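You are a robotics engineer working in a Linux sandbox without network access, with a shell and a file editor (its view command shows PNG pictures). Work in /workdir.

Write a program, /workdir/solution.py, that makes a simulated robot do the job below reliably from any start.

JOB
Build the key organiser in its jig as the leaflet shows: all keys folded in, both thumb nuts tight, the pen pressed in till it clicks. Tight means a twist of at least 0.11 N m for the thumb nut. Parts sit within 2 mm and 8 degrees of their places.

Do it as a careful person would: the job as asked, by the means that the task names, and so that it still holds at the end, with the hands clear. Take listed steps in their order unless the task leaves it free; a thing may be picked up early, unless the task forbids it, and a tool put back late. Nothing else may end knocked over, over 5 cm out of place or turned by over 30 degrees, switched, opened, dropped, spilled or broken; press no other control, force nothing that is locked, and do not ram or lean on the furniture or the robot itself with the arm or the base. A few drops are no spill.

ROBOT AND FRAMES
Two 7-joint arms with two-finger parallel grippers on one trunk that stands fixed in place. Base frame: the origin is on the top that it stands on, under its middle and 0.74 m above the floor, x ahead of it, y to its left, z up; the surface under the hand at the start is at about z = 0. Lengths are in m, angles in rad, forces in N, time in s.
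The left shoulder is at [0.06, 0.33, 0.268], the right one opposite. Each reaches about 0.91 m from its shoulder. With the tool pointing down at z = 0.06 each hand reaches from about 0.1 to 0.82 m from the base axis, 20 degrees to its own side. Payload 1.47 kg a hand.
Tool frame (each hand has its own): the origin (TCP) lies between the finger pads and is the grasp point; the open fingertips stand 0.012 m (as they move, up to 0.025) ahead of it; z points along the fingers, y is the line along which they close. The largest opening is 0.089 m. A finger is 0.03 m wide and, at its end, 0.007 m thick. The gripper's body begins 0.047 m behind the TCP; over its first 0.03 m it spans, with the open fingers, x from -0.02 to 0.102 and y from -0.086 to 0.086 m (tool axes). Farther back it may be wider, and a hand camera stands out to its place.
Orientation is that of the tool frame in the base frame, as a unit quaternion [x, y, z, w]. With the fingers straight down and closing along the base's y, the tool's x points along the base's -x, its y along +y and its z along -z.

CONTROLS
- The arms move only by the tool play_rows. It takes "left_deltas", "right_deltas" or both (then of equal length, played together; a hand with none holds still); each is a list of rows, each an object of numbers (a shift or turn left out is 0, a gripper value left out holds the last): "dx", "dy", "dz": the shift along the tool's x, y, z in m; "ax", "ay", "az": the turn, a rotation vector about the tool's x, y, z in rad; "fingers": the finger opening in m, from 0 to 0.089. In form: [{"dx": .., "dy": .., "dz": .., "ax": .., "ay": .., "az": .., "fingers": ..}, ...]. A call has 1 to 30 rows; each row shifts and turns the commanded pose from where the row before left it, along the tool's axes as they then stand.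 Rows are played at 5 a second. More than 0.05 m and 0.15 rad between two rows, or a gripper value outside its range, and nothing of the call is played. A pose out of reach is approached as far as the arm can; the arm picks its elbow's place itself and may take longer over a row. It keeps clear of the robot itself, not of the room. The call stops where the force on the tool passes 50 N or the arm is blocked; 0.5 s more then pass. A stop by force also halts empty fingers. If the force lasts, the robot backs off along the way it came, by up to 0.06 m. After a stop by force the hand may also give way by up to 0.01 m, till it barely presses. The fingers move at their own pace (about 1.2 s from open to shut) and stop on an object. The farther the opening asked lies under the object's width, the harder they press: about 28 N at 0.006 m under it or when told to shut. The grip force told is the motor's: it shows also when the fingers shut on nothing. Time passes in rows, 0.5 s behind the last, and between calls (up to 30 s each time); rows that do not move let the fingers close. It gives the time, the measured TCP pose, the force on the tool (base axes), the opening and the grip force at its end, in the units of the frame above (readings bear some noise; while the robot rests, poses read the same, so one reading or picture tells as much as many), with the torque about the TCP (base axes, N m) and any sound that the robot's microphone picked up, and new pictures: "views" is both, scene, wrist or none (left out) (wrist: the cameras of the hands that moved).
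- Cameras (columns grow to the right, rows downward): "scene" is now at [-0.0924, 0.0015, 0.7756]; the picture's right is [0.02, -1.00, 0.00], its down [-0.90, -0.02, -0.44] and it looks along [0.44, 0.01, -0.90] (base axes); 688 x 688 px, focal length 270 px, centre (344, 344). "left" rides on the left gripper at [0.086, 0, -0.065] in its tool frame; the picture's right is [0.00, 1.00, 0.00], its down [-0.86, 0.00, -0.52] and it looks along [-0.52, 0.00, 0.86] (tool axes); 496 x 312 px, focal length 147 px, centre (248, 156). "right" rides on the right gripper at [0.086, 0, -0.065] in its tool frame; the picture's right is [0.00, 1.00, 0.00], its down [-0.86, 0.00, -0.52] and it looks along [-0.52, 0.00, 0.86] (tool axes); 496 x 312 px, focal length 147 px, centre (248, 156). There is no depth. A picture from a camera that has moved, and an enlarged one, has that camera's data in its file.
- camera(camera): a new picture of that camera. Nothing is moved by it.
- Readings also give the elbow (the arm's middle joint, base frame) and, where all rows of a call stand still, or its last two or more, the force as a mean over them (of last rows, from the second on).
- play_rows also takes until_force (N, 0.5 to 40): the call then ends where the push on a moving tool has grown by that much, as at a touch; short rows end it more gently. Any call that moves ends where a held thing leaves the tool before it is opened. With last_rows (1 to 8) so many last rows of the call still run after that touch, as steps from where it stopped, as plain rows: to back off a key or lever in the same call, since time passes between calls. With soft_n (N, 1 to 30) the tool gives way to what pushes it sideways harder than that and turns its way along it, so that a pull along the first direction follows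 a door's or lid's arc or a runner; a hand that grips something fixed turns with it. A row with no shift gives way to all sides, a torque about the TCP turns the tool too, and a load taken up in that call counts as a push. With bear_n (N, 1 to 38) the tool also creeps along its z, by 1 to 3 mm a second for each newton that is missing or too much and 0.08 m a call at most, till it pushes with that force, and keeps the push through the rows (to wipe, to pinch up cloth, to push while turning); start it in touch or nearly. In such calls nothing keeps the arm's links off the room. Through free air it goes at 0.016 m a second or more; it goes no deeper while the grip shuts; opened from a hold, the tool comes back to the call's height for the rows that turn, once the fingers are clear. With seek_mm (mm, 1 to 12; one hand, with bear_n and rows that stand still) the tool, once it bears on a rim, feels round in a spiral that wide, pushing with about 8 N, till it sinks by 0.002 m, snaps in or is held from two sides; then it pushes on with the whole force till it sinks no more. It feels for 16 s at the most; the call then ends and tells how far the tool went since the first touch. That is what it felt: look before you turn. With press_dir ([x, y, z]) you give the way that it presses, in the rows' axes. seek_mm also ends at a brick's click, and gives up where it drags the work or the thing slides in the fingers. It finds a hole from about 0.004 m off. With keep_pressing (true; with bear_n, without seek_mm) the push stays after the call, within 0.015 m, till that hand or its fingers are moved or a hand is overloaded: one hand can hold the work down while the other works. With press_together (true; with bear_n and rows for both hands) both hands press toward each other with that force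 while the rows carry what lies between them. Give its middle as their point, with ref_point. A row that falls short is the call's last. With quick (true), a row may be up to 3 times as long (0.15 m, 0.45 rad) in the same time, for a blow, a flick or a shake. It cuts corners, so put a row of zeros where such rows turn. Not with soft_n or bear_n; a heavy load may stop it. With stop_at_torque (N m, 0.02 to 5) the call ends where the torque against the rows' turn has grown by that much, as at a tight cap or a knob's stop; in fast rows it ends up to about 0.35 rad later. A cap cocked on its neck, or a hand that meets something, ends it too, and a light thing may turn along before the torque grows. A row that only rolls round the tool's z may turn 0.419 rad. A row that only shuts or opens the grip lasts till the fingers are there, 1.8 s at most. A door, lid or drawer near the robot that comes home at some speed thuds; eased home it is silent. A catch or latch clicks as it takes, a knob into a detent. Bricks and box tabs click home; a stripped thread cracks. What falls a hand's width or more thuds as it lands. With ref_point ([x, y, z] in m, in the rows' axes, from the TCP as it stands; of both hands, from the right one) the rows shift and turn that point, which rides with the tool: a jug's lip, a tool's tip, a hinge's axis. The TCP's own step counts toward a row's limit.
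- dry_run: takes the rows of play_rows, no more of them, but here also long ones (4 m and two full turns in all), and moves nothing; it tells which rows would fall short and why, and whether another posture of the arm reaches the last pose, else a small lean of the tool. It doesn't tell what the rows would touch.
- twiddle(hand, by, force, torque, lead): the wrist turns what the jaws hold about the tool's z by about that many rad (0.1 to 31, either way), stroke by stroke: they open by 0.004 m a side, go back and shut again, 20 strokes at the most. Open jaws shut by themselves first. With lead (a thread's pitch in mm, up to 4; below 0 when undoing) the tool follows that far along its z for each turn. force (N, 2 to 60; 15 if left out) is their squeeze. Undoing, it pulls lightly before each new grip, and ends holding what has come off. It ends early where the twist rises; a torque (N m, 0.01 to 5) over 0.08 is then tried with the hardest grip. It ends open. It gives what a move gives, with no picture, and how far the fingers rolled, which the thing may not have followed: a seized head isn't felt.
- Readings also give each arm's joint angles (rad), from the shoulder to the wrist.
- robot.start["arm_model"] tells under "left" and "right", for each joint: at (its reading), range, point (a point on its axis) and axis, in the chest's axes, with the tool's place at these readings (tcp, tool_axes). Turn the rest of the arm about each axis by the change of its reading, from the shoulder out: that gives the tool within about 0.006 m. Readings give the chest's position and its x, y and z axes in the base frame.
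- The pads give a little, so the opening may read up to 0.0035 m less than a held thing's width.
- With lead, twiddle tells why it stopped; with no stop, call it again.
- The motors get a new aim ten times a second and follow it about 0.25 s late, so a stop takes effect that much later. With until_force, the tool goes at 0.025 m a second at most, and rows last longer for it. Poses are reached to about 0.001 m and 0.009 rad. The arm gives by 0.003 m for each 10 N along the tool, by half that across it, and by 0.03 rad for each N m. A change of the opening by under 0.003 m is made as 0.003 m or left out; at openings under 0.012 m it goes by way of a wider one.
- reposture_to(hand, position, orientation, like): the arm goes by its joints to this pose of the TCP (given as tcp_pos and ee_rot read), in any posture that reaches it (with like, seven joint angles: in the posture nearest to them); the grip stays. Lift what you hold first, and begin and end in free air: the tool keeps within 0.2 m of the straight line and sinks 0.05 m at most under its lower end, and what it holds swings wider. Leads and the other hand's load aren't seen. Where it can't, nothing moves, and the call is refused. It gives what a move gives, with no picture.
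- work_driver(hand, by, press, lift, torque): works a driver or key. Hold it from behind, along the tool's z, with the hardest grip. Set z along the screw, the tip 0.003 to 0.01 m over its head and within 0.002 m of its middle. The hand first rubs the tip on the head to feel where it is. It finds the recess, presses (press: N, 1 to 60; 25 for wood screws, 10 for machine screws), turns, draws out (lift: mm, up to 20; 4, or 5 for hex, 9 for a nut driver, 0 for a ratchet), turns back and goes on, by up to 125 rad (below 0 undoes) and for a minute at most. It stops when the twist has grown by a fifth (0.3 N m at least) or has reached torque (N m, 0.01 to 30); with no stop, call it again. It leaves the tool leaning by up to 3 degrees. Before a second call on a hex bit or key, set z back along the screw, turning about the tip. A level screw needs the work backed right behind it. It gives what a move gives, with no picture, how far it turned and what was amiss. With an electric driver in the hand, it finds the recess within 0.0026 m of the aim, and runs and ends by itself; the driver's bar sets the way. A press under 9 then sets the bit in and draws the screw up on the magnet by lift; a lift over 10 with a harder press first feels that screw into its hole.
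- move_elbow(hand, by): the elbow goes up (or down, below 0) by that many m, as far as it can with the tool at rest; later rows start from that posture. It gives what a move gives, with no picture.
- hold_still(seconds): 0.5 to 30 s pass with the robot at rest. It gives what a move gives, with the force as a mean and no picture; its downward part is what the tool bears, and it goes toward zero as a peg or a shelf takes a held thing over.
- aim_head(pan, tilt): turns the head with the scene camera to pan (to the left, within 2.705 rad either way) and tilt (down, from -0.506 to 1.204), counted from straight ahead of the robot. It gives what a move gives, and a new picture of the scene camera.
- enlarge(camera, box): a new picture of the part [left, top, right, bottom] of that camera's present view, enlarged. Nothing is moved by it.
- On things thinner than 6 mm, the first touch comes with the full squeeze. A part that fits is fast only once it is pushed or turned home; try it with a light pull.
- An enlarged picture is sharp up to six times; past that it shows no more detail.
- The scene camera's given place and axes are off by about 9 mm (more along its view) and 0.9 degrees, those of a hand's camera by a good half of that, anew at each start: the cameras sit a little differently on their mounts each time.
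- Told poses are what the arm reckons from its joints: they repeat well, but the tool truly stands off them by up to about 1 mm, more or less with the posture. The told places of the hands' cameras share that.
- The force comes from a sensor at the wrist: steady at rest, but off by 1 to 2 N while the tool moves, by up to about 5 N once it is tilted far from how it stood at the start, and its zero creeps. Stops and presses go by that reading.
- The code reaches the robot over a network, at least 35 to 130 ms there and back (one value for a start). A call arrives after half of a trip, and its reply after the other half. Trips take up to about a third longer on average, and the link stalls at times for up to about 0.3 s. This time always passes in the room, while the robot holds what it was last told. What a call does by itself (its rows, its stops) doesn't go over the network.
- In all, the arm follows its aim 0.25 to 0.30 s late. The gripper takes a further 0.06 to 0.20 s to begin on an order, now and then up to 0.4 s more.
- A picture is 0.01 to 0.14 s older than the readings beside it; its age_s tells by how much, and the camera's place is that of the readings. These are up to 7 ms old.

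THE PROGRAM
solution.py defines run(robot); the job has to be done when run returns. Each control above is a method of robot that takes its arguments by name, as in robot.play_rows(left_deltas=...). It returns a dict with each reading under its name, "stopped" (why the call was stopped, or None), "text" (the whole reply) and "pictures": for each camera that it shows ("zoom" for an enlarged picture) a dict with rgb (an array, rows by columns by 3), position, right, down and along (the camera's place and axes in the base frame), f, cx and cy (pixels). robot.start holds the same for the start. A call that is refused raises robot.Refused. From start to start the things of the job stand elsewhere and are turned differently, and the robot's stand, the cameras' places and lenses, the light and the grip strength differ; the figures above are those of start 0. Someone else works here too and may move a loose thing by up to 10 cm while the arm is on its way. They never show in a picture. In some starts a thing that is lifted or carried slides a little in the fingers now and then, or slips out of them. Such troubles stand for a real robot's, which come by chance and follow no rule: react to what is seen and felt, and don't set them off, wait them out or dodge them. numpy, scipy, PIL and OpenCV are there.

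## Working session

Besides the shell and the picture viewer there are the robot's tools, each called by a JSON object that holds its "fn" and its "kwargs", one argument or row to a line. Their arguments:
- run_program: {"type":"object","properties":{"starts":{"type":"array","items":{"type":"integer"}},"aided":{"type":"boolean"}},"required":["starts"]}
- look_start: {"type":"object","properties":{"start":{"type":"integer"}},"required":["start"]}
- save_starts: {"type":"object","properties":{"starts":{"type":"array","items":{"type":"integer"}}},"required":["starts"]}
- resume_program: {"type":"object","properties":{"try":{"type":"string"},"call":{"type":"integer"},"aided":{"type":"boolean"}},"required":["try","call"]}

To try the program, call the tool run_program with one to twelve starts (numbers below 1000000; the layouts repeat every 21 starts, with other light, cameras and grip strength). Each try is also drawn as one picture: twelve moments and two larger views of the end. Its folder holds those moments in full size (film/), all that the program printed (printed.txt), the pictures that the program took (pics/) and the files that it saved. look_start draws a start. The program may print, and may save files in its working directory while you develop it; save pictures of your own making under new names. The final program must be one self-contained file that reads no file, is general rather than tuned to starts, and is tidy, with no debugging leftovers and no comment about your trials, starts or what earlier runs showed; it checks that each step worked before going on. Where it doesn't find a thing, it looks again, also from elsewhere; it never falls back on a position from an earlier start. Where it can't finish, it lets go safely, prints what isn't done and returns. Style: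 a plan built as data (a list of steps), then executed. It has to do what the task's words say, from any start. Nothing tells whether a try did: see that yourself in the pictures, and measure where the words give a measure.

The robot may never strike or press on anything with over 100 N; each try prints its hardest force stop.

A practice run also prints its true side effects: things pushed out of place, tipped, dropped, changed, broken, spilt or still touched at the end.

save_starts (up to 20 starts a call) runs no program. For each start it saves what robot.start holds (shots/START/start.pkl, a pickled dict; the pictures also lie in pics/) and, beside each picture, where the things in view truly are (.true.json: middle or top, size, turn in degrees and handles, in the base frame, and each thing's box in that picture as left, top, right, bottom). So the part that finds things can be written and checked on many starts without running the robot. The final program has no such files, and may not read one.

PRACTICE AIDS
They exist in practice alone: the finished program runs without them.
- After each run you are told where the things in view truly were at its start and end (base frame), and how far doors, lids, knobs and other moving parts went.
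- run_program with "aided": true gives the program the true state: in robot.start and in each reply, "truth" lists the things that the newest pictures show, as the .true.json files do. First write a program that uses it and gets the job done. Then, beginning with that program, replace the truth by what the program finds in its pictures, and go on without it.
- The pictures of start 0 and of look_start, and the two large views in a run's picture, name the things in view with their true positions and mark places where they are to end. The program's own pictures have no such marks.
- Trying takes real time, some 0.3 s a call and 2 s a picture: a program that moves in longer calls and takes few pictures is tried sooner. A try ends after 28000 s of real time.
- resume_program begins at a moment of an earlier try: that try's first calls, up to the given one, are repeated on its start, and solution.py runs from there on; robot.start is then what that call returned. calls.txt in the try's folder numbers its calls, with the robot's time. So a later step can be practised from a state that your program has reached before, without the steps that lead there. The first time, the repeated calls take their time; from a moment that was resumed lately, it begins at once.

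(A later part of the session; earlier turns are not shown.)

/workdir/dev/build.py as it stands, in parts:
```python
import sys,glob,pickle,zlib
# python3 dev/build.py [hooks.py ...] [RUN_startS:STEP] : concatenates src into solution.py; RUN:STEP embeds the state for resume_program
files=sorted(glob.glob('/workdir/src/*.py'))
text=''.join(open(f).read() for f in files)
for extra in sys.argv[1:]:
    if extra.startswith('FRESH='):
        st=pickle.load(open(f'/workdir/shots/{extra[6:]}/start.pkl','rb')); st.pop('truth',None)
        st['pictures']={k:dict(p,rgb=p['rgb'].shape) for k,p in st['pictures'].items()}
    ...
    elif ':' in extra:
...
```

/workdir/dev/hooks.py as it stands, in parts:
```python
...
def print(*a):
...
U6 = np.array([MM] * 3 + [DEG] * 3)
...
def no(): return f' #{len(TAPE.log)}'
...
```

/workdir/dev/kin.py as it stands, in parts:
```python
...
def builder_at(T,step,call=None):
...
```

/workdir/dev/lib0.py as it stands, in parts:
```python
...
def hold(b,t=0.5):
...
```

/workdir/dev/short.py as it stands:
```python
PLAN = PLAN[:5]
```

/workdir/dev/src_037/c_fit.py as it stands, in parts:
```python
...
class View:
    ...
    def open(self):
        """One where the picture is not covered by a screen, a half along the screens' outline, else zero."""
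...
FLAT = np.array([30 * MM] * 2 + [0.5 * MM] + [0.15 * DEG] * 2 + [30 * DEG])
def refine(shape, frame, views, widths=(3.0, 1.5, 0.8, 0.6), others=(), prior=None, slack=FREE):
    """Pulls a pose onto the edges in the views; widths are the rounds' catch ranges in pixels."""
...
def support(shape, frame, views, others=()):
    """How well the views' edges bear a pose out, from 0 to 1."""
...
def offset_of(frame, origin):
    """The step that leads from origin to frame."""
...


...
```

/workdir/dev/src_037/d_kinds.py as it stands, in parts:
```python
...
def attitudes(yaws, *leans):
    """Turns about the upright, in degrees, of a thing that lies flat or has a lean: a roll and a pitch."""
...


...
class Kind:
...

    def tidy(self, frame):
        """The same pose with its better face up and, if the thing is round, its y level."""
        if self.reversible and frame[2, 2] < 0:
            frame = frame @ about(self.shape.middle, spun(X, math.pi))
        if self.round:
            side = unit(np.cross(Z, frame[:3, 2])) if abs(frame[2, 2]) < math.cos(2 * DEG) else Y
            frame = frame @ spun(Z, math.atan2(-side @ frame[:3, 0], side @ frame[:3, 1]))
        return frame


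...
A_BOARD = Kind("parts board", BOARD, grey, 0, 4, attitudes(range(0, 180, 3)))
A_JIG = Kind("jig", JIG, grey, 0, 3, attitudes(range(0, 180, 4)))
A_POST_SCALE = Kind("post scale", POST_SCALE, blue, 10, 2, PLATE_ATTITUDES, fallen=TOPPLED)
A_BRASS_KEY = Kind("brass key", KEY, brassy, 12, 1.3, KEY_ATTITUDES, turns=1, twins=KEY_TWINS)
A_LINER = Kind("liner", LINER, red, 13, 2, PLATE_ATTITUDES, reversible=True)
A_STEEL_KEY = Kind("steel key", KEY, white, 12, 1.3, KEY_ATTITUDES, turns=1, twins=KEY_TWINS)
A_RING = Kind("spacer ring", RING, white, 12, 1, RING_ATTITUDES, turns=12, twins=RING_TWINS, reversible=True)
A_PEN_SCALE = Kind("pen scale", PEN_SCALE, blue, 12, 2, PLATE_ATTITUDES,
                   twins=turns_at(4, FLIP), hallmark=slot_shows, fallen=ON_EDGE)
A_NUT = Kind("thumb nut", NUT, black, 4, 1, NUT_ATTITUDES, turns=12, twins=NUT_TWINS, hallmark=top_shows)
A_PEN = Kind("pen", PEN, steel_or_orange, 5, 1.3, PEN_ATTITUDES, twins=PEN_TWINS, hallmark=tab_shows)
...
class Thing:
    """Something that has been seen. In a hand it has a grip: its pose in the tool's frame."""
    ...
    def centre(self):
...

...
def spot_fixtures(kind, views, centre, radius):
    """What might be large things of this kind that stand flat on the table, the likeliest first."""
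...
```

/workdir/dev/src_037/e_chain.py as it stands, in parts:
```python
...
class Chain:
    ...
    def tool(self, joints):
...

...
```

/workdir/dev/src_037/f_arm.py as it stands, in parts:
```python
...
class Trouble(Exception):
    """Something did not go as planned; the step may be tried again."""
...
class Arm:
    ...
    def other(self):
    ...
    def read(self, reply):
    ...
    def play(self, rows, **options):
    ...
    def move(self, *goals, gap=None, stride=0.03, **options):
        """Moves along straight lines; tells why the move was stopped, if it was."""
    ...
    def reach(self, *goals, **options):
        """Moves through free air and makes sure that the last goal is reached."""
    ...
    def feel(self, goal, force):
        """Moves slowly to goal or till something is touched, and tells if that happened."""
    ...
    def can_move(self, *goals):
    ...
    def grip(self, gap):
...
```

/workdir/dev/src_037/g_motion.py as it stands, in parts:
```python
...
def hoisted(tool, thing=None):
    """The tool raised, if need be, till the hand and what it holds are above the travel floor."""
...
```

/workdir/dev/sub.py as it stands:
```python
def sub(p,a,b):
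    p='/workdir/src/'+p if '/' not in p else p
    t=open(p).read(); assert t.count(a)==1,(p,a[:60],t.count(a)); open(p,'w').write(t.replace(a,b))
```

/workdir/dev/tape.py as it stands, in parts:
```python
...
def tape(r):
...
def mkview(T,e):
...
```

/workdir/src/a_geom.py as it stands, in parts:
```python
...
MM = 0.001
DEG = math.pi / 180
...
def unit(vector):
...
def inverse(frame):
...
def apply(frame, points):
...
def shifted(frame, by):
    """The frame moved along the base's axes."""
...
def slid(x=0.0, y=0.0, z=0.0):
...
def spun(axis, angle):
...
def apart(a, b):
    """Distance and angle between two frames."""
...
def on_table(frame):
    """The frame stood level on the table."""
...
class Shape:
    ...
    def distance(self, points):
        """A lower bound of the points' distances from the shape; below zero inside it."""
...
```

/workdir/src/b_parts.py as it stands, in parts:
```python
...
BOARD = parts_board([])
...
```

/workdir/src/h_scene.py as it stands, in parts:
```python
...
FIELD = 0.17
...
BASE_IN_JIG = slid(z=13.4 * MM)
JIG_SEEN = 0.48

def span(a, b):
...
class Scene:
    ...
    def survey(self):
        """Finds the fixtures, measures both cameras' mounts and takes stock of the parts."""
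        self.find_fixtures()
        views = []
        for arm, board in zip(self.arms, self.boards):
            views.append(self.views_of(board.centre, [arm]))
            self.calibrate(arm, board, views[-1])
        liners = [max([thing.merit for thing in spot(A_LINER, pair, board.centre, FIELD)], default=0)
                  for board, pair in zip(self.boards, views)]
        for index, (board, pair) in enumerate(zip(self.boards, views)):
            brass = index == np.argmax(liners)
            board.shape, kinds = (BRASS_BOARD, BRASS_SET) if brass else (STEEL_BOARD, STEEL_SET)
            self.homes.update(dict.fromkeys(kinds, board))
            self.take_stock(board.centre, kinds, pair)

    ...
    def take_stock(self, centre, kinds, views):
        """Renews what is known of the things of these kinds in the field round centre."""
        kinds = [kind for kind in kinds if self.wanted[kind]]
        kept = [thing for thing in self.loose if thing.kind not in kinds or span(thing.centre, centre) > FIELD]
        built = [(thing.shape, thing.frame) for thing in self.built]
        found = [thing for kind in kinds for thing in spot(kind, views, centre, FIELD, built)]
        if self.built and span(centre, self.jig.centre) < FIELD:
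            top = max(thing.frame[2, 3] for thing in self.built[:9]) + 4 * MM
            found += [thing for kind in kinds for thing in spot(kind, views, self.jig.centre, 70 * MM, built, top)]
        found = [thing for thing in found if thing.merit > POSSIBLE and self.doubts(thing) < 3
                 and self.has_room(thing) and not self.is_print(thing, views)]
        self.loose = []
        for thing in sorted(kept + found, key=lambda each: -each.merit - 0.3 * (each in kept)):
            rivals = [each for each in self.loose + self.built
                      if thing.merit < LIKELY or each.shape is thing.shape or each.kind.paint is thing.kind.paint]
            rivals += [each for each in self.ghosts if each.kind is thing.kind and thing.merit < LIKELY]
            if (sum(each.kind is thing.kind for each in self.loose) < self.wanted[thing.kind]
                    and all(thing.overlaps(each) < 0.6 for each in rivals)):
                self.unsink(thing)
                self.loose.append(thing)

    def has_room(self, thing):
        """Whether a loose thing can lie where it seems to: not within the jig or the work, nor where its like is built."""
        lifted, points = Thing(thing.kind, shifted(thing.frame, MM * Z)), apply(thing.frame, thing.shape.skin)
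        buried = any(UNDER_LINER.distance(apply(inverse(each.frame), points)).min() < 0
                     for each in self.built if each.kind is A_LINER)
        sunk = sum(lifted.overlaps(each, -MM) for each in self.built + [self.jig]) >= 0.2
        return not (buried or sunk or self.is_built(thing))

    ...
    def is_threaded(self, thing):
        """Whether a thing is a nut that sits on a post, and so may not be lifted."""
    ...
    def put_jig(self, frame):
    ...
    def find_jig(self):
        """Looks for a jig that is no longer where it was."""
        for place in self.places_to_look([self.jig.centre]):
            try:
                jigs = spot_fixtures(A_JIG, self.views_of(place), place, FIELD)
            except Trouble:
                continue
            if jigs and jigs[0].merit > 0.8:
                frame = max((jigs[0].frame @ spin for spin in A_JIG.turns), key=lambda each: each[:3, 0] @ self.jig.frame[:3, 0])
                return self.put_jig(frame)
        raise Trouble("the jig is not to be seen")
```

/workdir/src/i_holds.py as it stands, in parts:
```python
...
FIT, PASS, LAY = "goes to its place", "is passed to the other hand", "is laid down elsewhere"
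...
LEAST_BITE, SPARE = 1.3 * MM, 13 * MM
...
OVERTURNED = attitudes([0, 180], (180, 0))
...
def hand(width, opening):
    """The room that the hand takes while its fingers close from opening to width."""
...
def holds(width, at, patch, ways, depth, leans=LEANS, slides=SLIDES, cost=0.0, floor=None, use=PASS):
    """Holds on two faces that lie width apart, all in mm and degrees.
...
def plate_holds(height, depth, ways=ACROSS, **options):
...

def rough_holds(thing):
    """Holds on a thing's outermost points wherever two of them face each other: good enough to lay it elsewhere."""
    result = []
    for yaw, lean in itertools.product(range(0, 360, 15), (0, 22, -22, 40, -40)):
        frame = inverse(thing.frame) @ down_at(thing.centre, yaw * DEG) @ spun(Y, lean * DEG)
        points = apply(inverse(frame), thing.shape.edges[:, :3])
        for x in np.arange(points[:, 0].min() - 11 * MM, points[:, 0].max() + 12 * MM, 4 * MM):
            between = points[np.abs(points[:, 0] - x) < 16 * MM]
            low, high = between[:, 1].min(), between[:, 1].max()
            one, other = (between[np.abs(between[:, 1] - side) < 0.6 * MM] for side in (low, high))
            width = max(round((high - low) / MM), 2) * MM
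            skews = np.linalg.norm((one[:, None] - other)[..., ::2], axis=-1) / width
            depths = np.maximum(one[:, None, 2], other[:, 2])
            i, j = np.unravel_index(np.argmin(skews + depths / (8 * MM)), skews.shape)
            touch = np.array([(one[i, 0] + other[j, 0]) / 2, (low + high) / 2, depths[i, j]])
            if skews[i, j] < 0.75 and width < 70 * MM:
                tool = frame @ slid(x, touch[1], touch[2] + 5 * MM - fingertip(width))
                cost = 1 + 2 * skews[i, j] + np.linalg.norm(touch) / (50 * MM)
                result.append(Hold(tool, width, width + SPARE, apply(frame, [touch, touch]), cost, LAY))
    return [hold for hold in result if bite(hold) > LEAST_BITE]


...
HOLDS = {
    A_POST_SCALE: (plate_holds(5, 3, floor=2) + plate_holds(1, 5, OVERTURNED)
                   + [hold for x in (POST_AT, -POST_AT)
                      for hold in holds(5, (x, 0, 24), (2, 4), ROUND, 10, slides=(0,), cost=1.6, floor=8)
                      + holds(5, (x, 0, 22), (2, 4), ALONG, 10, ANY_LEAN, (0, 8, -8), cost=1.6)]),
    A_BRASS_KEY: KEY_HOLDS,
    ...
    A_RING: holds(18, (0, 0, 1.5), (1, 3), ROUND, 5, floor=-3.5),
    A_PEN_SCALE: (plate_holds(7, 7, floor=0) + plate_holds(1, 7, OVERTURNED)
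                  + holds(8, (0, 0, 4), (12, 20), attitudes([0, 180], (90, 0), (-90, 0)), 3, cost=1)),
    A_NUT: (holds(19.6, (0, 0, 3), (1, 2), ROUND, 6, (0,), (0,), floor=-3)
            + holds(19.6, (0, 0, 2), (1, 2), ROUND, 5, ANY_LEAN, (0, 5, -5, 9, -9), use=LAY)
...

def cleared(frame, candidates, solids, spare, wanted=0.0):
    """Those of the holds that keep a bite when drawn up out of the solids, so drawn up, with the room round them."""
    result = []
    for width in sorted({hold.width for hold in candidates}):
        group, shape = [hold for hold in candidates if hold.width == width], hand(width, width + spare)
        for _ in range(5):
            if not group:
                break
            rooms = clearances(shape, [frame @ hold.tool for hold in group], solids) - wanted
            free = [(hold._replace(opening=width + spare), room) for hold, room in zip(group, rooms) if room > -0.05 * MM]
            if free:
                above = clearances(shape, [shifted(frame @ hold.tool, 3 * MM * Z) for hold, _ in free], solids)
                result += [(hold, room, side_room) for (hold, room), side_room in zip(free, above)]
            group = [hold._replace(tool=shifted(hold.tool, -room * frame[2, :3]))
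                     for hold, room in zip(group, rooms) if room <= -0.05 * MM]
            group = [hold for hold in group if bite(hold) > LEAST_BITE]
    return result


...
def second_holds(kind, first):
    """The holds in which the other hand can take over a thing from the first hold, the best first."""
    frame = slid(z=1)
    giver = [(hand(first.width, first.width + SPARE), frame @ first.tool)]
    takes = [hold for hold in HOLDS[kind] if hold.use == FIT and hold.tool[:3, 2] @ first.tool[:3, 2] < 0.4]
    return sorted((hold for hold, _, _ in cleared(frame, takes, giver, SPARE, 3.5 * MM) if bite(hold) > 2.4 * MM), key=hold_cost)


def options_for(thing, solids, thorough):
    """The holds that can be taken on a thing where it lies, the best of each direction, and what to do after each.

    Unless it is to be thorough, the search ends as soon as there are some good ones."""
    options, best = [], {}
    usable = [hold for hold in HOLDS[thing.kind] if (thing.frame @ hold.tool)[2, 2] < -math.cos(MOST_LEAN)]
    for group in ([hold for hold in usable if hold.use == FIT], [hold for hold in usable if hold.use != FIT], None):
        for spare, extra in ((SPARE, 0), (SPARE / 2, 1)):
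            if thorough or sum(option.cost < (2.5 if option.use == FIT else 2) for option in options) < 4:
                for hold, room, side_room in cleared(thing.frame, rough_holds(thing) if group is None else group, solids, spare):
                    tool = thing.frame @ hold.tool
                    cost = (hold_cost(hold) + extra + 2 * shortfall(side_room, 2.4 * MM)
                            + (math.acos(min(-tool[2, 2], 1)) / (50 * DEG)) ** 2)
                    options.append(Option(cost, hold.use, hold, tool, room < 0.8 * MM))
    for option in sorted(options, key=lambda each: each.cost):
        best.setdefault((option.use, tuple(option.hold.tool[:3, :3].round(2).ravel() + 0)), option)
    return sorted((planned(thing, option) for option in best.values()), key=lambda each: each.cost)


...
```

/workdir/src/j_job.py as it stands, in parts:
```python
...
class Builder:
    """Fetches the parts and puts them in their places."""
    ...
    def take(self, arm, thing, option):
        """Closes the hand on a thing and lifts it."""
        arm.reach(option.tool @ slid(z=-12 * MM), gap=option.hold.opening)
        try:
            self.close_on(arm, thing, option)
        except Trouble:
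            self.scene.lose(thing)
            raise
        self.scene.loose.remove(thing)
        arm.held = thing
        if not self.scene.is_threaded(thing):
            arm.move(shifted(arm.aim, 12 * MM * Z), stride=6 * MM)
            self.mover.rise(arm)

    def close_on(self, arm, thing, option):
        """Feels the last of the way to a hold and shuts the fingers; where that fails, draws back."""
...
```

View /workdir/pics/m.png

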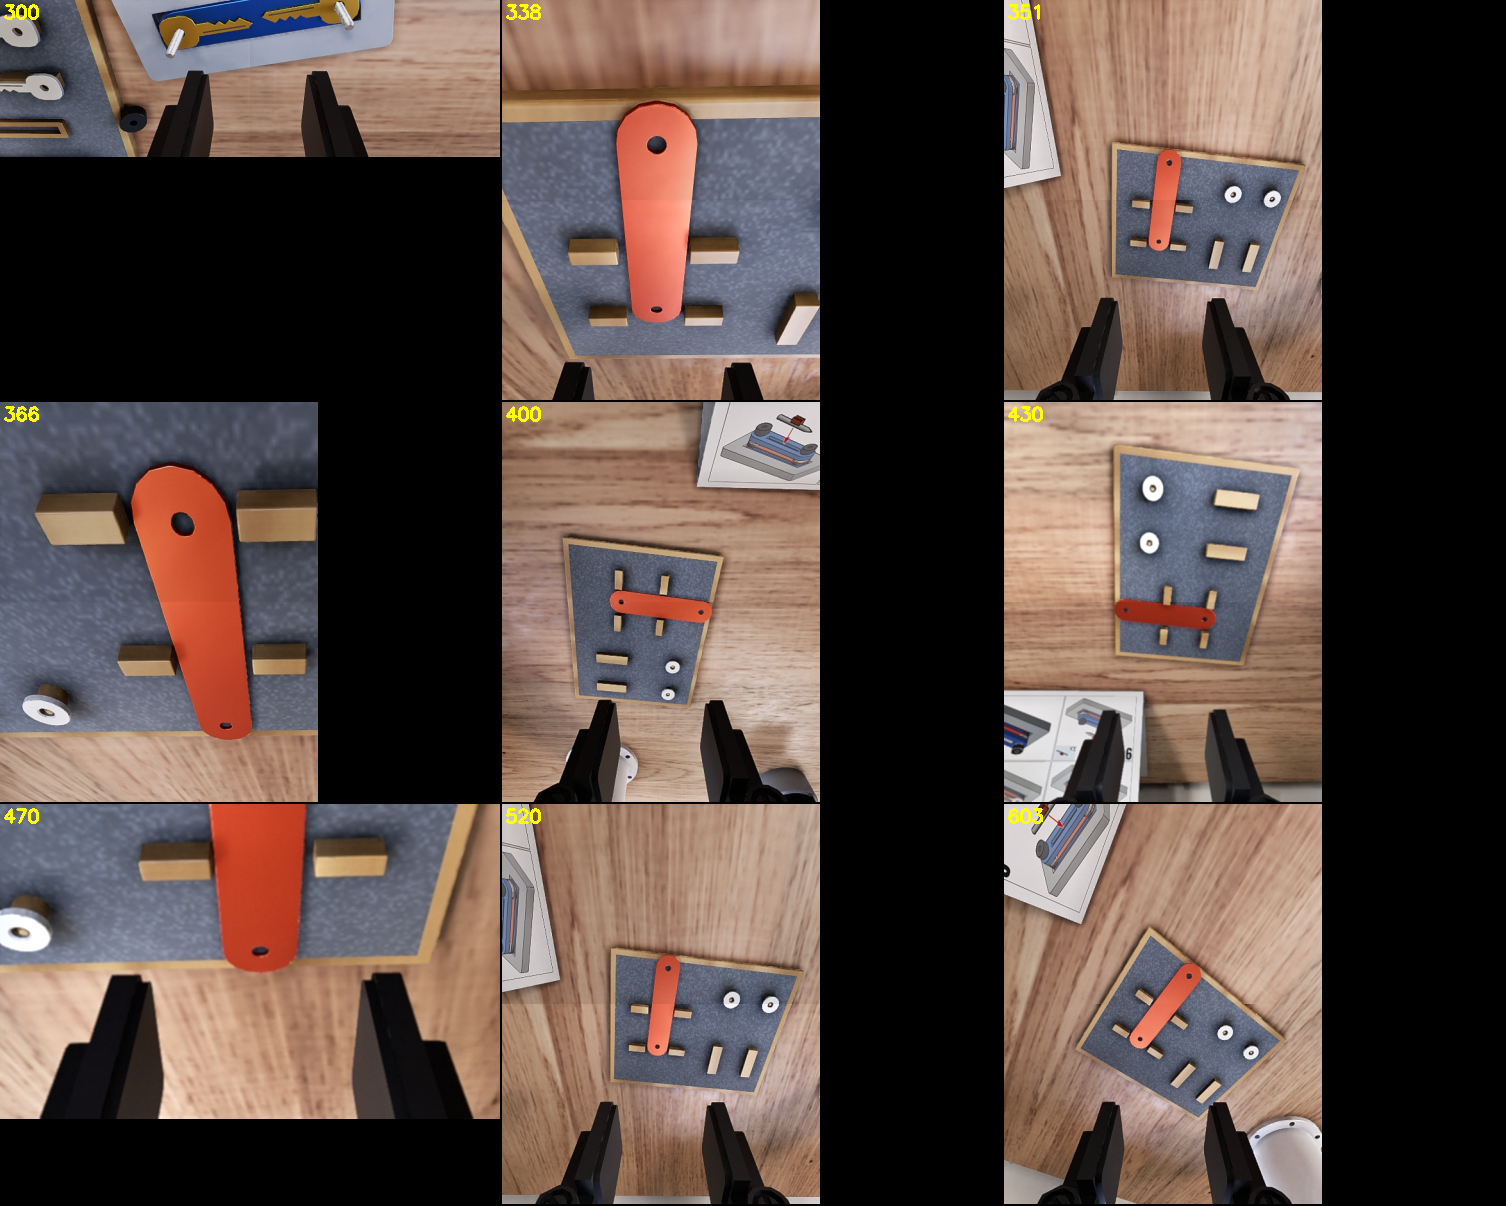

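```bash
cd /workdir; export OMP_NUM_THREADS=1; cp -r src dev/src_042; python3 - <<'E'
exec(open('/workdir/dev/sub.py').read())
sub('i_holds.py','''def rough_holds(thing):''','''def flat_holds(thickness):
    """Holds on the two faces of a scale that stands on its edge."""
    return holds(thickness, (0, 0, thickness / 2), (12, 20), attitudes([0, 180], (90, 0), (-90, 0)), 3, cost=1)


def rough_holds(thing):''')
sub('i_holds.py','''    A_POST_SCALE: (plate_holds(5, 3, floor=2) + plate_holds(1, 5, OVERTURNED)
''','''    A_POST_SCALE: (plate_holds(5, 3, floor=2) + plate_holds(1, 5, OVERTURNED) + flat_holds(6)
''')
sub('i_holds.py','''ANY_LEAN, (0, 8, -8), cost=1.6)]),''','''ANY_LEAN, (0, 8, -8), cost=3, use=LAY)]),''')
sub('i_holds.py','''    A_PEN_SCALE: (plate_holds(7, 7, floor=0) + plate_holds(1, 7, OVERTURNED)
                  + holds(8, (0, 0, 4), (12, 20), attitudes([0, 180], (90, 0), (-90, 0)), 3, cost=1)),
''','''    A_PEN_SCALE: plate_holds(7, 7, floor=0) + plate_holds(1, 7, OVERTURNED) + flat_holds(8),
''')
sub('i_holds.py','''def cleared(frame, candidates, solids, spare, wanted=0.0):
    """Those of the holds that keep a bite when drawn up out of the solids, so drawn up, with the room round them."""
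    result = []
''','''def fouls(shape, hold):
    """Whether the fingers would strike the thing elsewhere than on the faces that they are to hold."""
    points = apply(inverse(hold.tool), shape.edges[:, :3])
    return hand(hold.width + 6 * MM, hold.width + SPARE).distance(points).min() < 0.9 * MM


def cleared(thing, candidates, solids, spare, wanted=0.0):
    """Those of the holds that keep a bite when drawn up out of the solids, so drawn up, with the room round them."""
    result, frame = [], thing.frame
''')
sub('i_holds.py','''            free = [(hold._replace(opening=width + spare), room) for hold, room in zip(group, rooms) if room > -0.05 * MM]
''','''            free = [(hold._replace(opening=width + spare), room) for hold, room in zip(group, rooms)
                    if room > -0.05 * MM and not fouls(thing.shape, hold)]
''')
sub('i_holds.py','''    frame = slid(z=1)
    giver = [(hand(first.width, first.width + SPARE), frame @ first.tool)]
''','''    aloft = Thing(kind, slid(z=1))
    giver = [(hand(first.width, first.width + SPARE), aloft.frame @ first.tool)]
''')
sub('i_holds.py','cleared(frame, takes, giver','cleared(aloft, takes, giver')
sub('i_holds.py','cleared(thing.frame, rough_holds','cleared(thing, rough_holds')
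sub('j_job.py','''        arm.reach(option.tool @ slid(z=-12 * MM), gap=option.hold.opening)
        try:
            self.close_on(arm, thing, option)
''','''        arm.reach(hoisted(option.tool @ slid(z=-40 * MM)), gap=option.hold.opening)
        try:
            if arm.feel(option.tool @ slid(z=-12 * MM), 6):
                arm.move(shifted(arm.aim, 15 * MM * Z))
                raise Trouble(f"the hand met something above the {thing.kind.name}")
            self.close_on(arm, thing, option)
''')
sub('h_scene.py','''        """Renews what is known of the things of these kinds in the field round centre."""
''','''        """Renews what is known of the things of these kinds in the field round centre."""
        for board in self.boards:
            if span(board.centre, centre) < FIELD:
                self.sight_board(board, views)
''')
sub('h_scene.py','''    def has_room(self, thing):''','''    def sight_board(self, board, views):
        """Renews the pose of a board that the views show to have been shifted."""
        known = support(BOARD, board.frame, views)
        for seen in spot_fixtures(A_BOARD, views, board.centre, 0.1)[:1] if known < BOARD_SEEN else ():
            frame = refine(BOARD, seen.frame, views, (3, 1.5, 0.8, 0.6), slack=FLAT)
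            if support(BOARD, frame, views) > max(known + 0.1, BOARD_SEEN):
                board.frame = seen.kind.nearest(on_table(frame), board.frame)

    def has_room(self, thing):''')
sub('h_scene.py','''JIG_SEEN = 0.48''','''JIG_SEEN, BOARD_SEEN = 0.48, 0.5''')
sub('h_scene.py','''                frame = max((jigs[0].frame @ spin for spin in A_JIG.turns), key=lambda each: each[:3, 0] @ self.jig.frame[:3, 0])
                return self.put_jig(frame)
''','''                return self.put_jig(A_JIG.nearest(jigs[0].frame, self.jig.frame))
''')
sub('d_kinds.py','''    def tidy(self, frame):''','''    def nearest(self, frame, other):
        """Of the poses that look the same as frame, the one that is turned most like the other."""
        return min((frame @ spin for spin in self.turns), key=lambda each: apart(each, other)[1])

    def tidy(self, frame):''')
E
grep -n "cleared(" src/*.py dev/*.py | grep -v final_; cat dev/t_low.py | head -60; cat dev/t_pass.py | head -50; cat dev/inject2.py
```

```text
src/i_holds.py:150:def cleared(thing, candidates, solids, spare, wanted=0.0):
src/i_holds.py:179:    return sorted((hold for hold, _, _ in cleared(aloft, takes, giver, SPARE, 3.5 * MM) if bite(hold) > 2.4 * MM), key=hold_cost)
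src/i_holds.py:191:                for hold, room, side_room in cleared(thing, rough_holds(thing) if group is None else group, solids, spare):
# close looks that were logged with a low merit: python3 dev/t_low.py part/of [glob]
exec(open('/workdir/dev/kin.py').read())
import re
part,of=map(int,sys.argv[1].split('/')); n=0
for d in sorted(glob.glob('/workdir/runs/'+(sys.argv[2] if len(sys.argv)>2 else '02[5-9]')+'_start*/tape.pkl')):
    run=d.split('/')[-2]; T=tape(run)
    C=[v for v in T['views'] if v['why']=='confirm']
    for a in range(0,len(C)-1,2):
        n+=1
        if n%of!=part: continue
        th=unpack(C[a]['thing']); views=[mkview(T,e) for e in C[a:a+2]]
        others=[(t.shape,t.frame) for t in map(unpack,C[a]['loose']) if t.merit>LIKELY and not np.allclose(t.frame,th.frame)]
        others+=[(KINDS[k].shape,C[a]['base']@s) for k,s in C[a]['built']]
        if likeness(th.kind,refine(th.shape,th.frame,views,(4,2.5,1.5,.8,.6),others),views,others)>2.15: continue
        first=recognise(th.kind, th.frame, views, 1.5 * NEARLY, others, close=True)
        if first.merit>SURE: continue
        truth=[e for c in C[a:a+2] for e in T['log'][c['call']-1][2].get('truth',[]) if {'pen':'mini pen','post scale':'post scale','pen scale':'pen scale'}.get(th.kind.name,th.kind.name.split()[0]) in e['name']]
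        t=min(truth,key=lambda e:np.linalg.norm(th.centre-e['centre']),default=None)
        t0=time.time(); seen=confirmed(th,views,others); t0=time.time()-t0
        print(run,C[a]['call'],brief(first),'->',brief(seen),'true',t and (np.round(np.array(t['centre'])*1000).tolist(),t['tilt']),'%.0fs'%t0,flush=True)
# hand-over estimates against the truth, in the taker's axes
exec(open('/workdir/dev/kin.py').read())
R={}
for d in sorted(glob.glob('/workdir/runs/0[23]?_start*/tape.pkl')):
    run=d.split('/')[-2]
    if run<'025': continue
    T=pickle.load(open(d,'rb')); Z_=[r for nm,a,r in T['log'] if nm=='enlarge']; L=T['log']
    for r,f in zip(Z_,sorted(glob.glob(d[:-8]+'pics/*zoom.png'),key=lambda f:int(f.split('/')[-1].split('_')[0]))[-len(Z_):]): r['pictures']['zoom']['file']=f
    C=[e for e in T.get('views',[]) if e['why']=='hand_over']
    for a in range(0,len(C)-1,2):
        th=unpack(C[a]['thing']); k=th.kind; views=[mkview(T,e) for e in C[a:a+2]]; mid=k.shape.middle-(1.5*MM*X if k is A_PEN else 0)
        tr=[t for e in C[a:a+2] for t in L[e['call']-1][2].get('truth',[]) if {'pen':'mini pen','post scale':'post scale','pen scale':'pen scale'}.get(k.name,k.name.split()[0]) in t['name']]
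        t=min(tr,key=lambda t:np.linalg.norm(th.centre-t['centre']),default=None)
        if t is None: continue
        r=next(r for nm,_,r in L[:C[a]['call']][::-1] if nm=='hold_still'); g='left' if C[a]['arm']=='right' else 'right'
        gt=pose(r[g+'_tcp_pos'],Rotation.from_quat(r[g+'_ee_rot']).as_matrix()); gap=r[g+'_finger_gap']; others=[(s,gt) for s in (fingers(gap),linkage(gap),PALM)]
        err=lambda f:(apply(f,mid)-t['centre'])@views[1].tool[:3,:3]*1000
        m,f=tracked(k.shape,th.frame,views,NEARLY*.6,others); f2=aligned(k,f,views,others)
        f3=refine(k.shape,f,views,(1.5,.8,.6),others,th.frame,np.array([.3*MM]*3+[5*DEG]*3))
        R.setdefault(k.name,[]).append([err(th.frame),err(f),err(f2),err(f3)])
        if k is A_PEN: print(run,round((views[1].tool[:3,0]@f[:3,0])),err(th.frame).round(1),err(f).round(1),err(f2).round(1),round(m,2),err(f3).round(1))
for k,E in R.items(): print(k,len(E),'mean',np.mean(E,0).round(1).tolist(),'rms',np.sqrt(np.mean(np.square(E),0)).round(1).tolist())
# dev only: several rounds of skewing and mending, then stop
_fi = fold_in
def rounds(s, step):
    for k in range(4):
        DONE_INJ.clear(); DONE_INJ.update(range(k * 3))
        for a in range(6):
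            try: _fi(s, step); break
            except Trouble as t: print(t)
        s.mover.failures = []
    raise SystemExit
PLAN = [st._replace(method=rounds) if st.method is _fi else st for st in PLAN]
```

```bash
cd /workdir; export OMP_NUM_THREADS=1; python3 - <<'E'
exec(open('/workdir/dev/sub.py').read())
sub('j_job.py','''            if arm.feel(option.tool @ slid(z=-12 * MM), 6):
''','''            if arm.move(option.tool @ slid(z=-12 * MM), stride=5 * MM, until_force=6):
''')
E
cat > /tmp/s2.py <<'E'
exec(open('/workdir/dev/kin.py').read())
dice=np.random.default_rng(1); n=0
for d in sorted(glob.glob('/workdir/runs/03[3-9]_start*/tape.pkl'))[::2]:
    run=d.split('/')[-2]; T=tape(run)
    if not T['states']: continue
    C=[v for v in T['views'] if v['why']=='views_of']
    b,k=builder_at(T,T['states'][0]['step']); c=b.scene
    for a in range(0,len(C)-1,2):
        views=[mkview(T,e) for e in C[a:a+2]]; centre=(views[0].tool[:3,3]+views[1].tool[:3,3])/2
        for bd in c.boards:
            if span(bd.centre,centre)<FIELD:
                f=bd.frame.copy(); s0=support(BOARD,f,views); c.sight_board(bd,views); e0=offset_of(bd.frame,f)/U6
                bd.frame=shifted(f@spun(Z,dice.uniform(-8,8)*DEG),np.r_[dice.uniform(-25,25,2),0]*MM); s1=support(BOARD,bd.frame,views); t=time.time(); c.sight_board(bd,views)
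                print(run,C[a]['call'],f'span {span(bd.centre,centre):.2f} sup {s0:.2f} moved {np.abs(e0).max():.1f} | wrong {s1:.2f} err',(offset_of(bd.frame,f)/U6)[[0,1,5]].round(1),f'{time.time()-t:.1f}s',flush=True); bd.frame=f
E
timeout 550 python3 /tmp/s2.py
```

```text
039_start0 21 span 0.03 sup 0.83 moved 0.0 | wrong 0.15 err [ 0. -0.  0.] 0.9s
039_start0 29 span 0.00 sup 0.88 moved 0.0 | wrong 0.22 err [ 0.  0. -0.] 0.9s
039_start2 20 span 0.00 sup 0.88 moved 0.0 | wrong 0.20 err [0. 0. 0.] 0.9s
039_start2 28 span 0.00 sup 0.89 moved 0.0 | wrong 0.19 err [0. 0. 0.] 0.8s
039_start2 107 span 0.00 sup 0.84 moved 0.0 | wrong 0.13 err [-0.2 -0.  -0. ] 0.9s
039_start2 446 span 0.07 sup 0.19 moved 7.7 | wrong 0.14 err [ 4.4  7.7 -1.4] 0.5s
039_start53 20 span 0.00 sup 0.86 moved 0.0 | wrong 0.19 err [-0. -0. -0.] 1.0s
039_start53 28 span 0.00 sup 0.88 moved 0.0 | wrong 0.14 err [-0. -0.  0.] 0.9s
039_start53 72 span 0.00 sup 0.65 moved 0.0 | wrong 0.19 err [-0.3 -0.2  0.1] 0.7s
039_start53 451 span 0.00 sup 0.45 moved 0.9 | wrong 0.09 err [0.9 0.4 0. ] 0.4s
039_start53 469 span 0.03 sup 0.38 moved 1.0 | wrong 0.21 err [1.  0.5 0. ] 0.3s
039_start53 515 span 0.00 sup 0.28 moved 0.9 | wrong 0.12 err [0.9 0.8 0.1] 0.3s
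039_start53 532 span 0.10 sup 0.23 moved 1.3 | wrong 0.20 err [1.3 0.8 0. ] 0.3s
```

```bash
cd /workdir; export OMP_NUM_THREADS=1; python3 dev/build.py dev/hooks.py dev/short.py FRESH=62; time python3 -c "exec(open('solution.py').read())"; rm -f log.txt
```

```text
2551 lines
real	0m1.485s
user	0m1.385s
sys	0m0.100s
```

{"fn": "resume_program", "kwargs": {
  "try": "042_start62",
  "call": 48,
  "aided": true
}}

```text
start 62: the program ran to its end; ended at 219 s after 92 calls; force stops 0; side effects: none; picture: runs/045_start62/film.png
truly, at the start (base frame, m): key jig middle [0.224, -0.12, 0.009], turned 101.0 degrees; post scale middle [0.335, 0.319, 0.024], turned 44.0 degrees; brass door key middle [0.275, 0.268, 0.017], turned -95.0 degrees; brass door key middle [0.231, 0.274, 0.017], turned -97.0 degrees; steel door key middle [0.28, -0.282, 0.017], turned -90.0 degrees; steel door key middle [0.235, -0.282, 0.017], turned -90.0 degrees; liner plate middle [0.322, 0.235, 0.023], turned -97.0 degrees; spacer ring middle [0.266, 0.193, 0.018], turned -97.0 degrees; spacer ring middle [0.222, 0.199, 0.018], turned -97.0 degrees; pen scale middle [0.38, -0.31, 0.02], turned -90.0 degrees; thumb nut middle [0.319, -0.217, 0.008], turned -149.0 degrees; thumb nut middle [0.257, -0.402, 0.01], turned 154.0 degrees; mini pen middle [0.364, -0.417, 0.003], turned -173.0 degrees; key organiser leaflet middle [0.554, -0.018, 0.133], turned -91.0 degrees; key organiser parts board middle [0.31, -0.31, 0.008], turned -90.0 degrees; key organiser parts board middle [0.302, 0.237, 0.009], turned -97.0 degrees
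truly, at the end (base frame, m): key jig middle [0.224, -0.12, 0.009], turned 101.0 degrees; post scale middle [0.224, -0.12, 0.029], turned 101.0 degrees; brass door key middle [0.275, 0.268, 0.017], turned -95.0 degrees; brass door key middle [0.231, 0.274, 0.017], turned -97.0 degrees; steel door key middle [0.28, -0.282, 0.017], turned -90.0 degrees; steel door key middle [0.235, -0.282, 0.017], turned -90.0 degrees; liner plate middle [0.341, 0.212, 0.013], turned -102.0 degrees; spacer ring middle [0.266, 0.193, 0.018], turned -97.0 degrees; spacer ring middle [0.222, 0.199, 0.018], turned -97.0 degrees; pen scale middle [0.38, -0.31, 0.02], turned -90.0 degrees; thumb nut middle [0.319, -0.217, 0.008], turned -149.0 degrees; thumb nut middle [0.257, -0.402, 0.01], turned 154.0 degrees; mini pen middle [0.364, -0.417, 0.003], turned -173.0 degrees; key organiser parts board middle [0.31, -0.31, 0.008], turned -90.0 degrees; key organiser leaflet middle [0.554, -0.018, 0.133], turned -91.0 degrees; key organiser parts board middle [0.302, 0.237, 0.009], turned -97.0 degrees
END
```

```bash
cd /workdir; cat runs/045_start62/log.txt | cut -c1-220; 
```

```text
 #18 fixtures ['jig 1.19 [223, -121, 9] t0', 'parts b 1.44 [300, 237, 4] t0', 'parts b 1.43 [309, -310, 4] t0', 'leaflet 1.06 [554, -17, 132] t0']
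 #34 stock ['liner 2.50 [341, 212, 14] t22', 'brass k 2.49 [231, 274, 19] t0', 'brass k 2.49 [274, 268, 19] t0', 'post sc 2.23 [364, 266, 15] t109']
 #34 stock []
STEP 0
 #36 over left pass cost 4.4 w6 lean20 floor [ 0.35 -0.11  0.02  2.54 -0.28  0.98  0.79]
 #45 confirm left post sc 2.38 [363, 266, 18] t107 14 err [-0.56 -0.25 -0.22] t108 y14.0
 #49 closed gap 6.8 bite 10.6 grip-plan [ 0.32 -0.03 -2.86]
 #69 closed gap 4.4 bite 10.5 grip-plan [-0.17  0.03 -0.27]
 #72 handed over
 #81 held [ 1.21  0.65  0.9  -0.32  0.84  1.42] 0.58 gap 4.4 err [-0.58  0.09 -0.91] t1 y100.0
 #81 jig True [ 0.71  1.   -0.34  0.01  0.03  0.06] z-0.3 sup 0.64
 #83 lowered to -0.6 of 4.6 F [-0.2 -0.2  0.5] off [-0.18  0.34] t=214.7 err [-0.82 -0.09 -0.56] t0 y101.0
Traceback (most recent call last):
  File "solution.py", line 2538, in run
    try: _run(TAPE)
         ~~~~^^^^^^
  File "solution.py", line 2406, in run
    while left and builder.do(left[0]):
                   ~~~~~~~~~~^^^^^^^^^
  File "solution.py", line 2505, in do
    return _do(s, step)
  File "solution.py", line 2002, in do
    step.method(self, step)
    ~~~~~~~~~~~^^^^^^^^^^^^
  File "solution.py", line 2270, in drop_in
    self.inspect(arm, step, self.release(arm))
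    ~~~~~~~~~~~~^^^^^^^^^^^^^^^^^^^^^^^^^^^^^^
  File "solution.py", line 2249, in inspect
    scene.sight_jig(views[-1])
    ~~~~~~~~~~~~~~~^^^^^^^^^^^
  File "solution.py", line 2485, in sight_jig
    before = s.jig.frame; r = _sj(s, view)
                              ~~~^^^^^^^^^
  File "solution.py", line 1699, in sight_jig
    fits = [self.fit_jig(start, view) for start in (self.jig.frame, sought)]
            ~~~~~~~~~~~~^^^^^^^^^^^^^
  File "solution.py", line 1714, in fit_jig
    guide = next(each for each in self.built if each.kind is kind)
StopIteration

rss 463 calls 92 cpu 60 time 218.3
```

```bash
cd /workdir; export OMP_NUM_THREADS=1; cat > dev/inject3.py <<'E'
# dev only: lets parts fall just after the pick
_take = Builder.take; DROPPED = Counter(); DICE = []
CHANCE = {A_POST_SCALE: 0.9, A_BRASS_KEY: 0.25, A_LINER: 0.5, A_STEEL_KEY: 0.25, A_RING: 0.25, A_PEN_SCALE: 0.7, A_NUT: 0.25, A_PEN: 0.5}
def take(s, arm, thing, option):
    _take(s, arm, thing, option)
    if not DICE: DICE.append(np.random.default_rng(int(abs(s.scene.jig.centre[1]) * 1e6)))
    d = DICE[0]
    if DROPPED[thing.kind] < s.scene.wanted[thing.kind] and not s.scene.is_threaded(thing):
        DROPPED[thing.kind] += 1
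        if d.uniform() < CHANCE[thing.kind]:
            way = unit((s.scene.jig.centre - arm.aim[:3, 3]) * (1, 1, 0)) * d.uniform(0, 0.05)
            goal = hoisted(shifted(arm.aim @ spun(X, d.uniform(-25, 25) * DEG) @ spun(Y, d.uniform(-20, 20) * DEG), way), thing)
            if arm.can_move(goal): arm.move(goal)
            print(no(), 'INJECT drop', thing.kind.name)
            arm.play([{'fingers': thing.hold.width + 0.006}, {}, {}, {'fingers': 0.0}]); arm.grip(0)
Builder.take = take
E
python3 dev/build.py dev/hooks.py dev/inject3.py
```

```text
2564 lines
```

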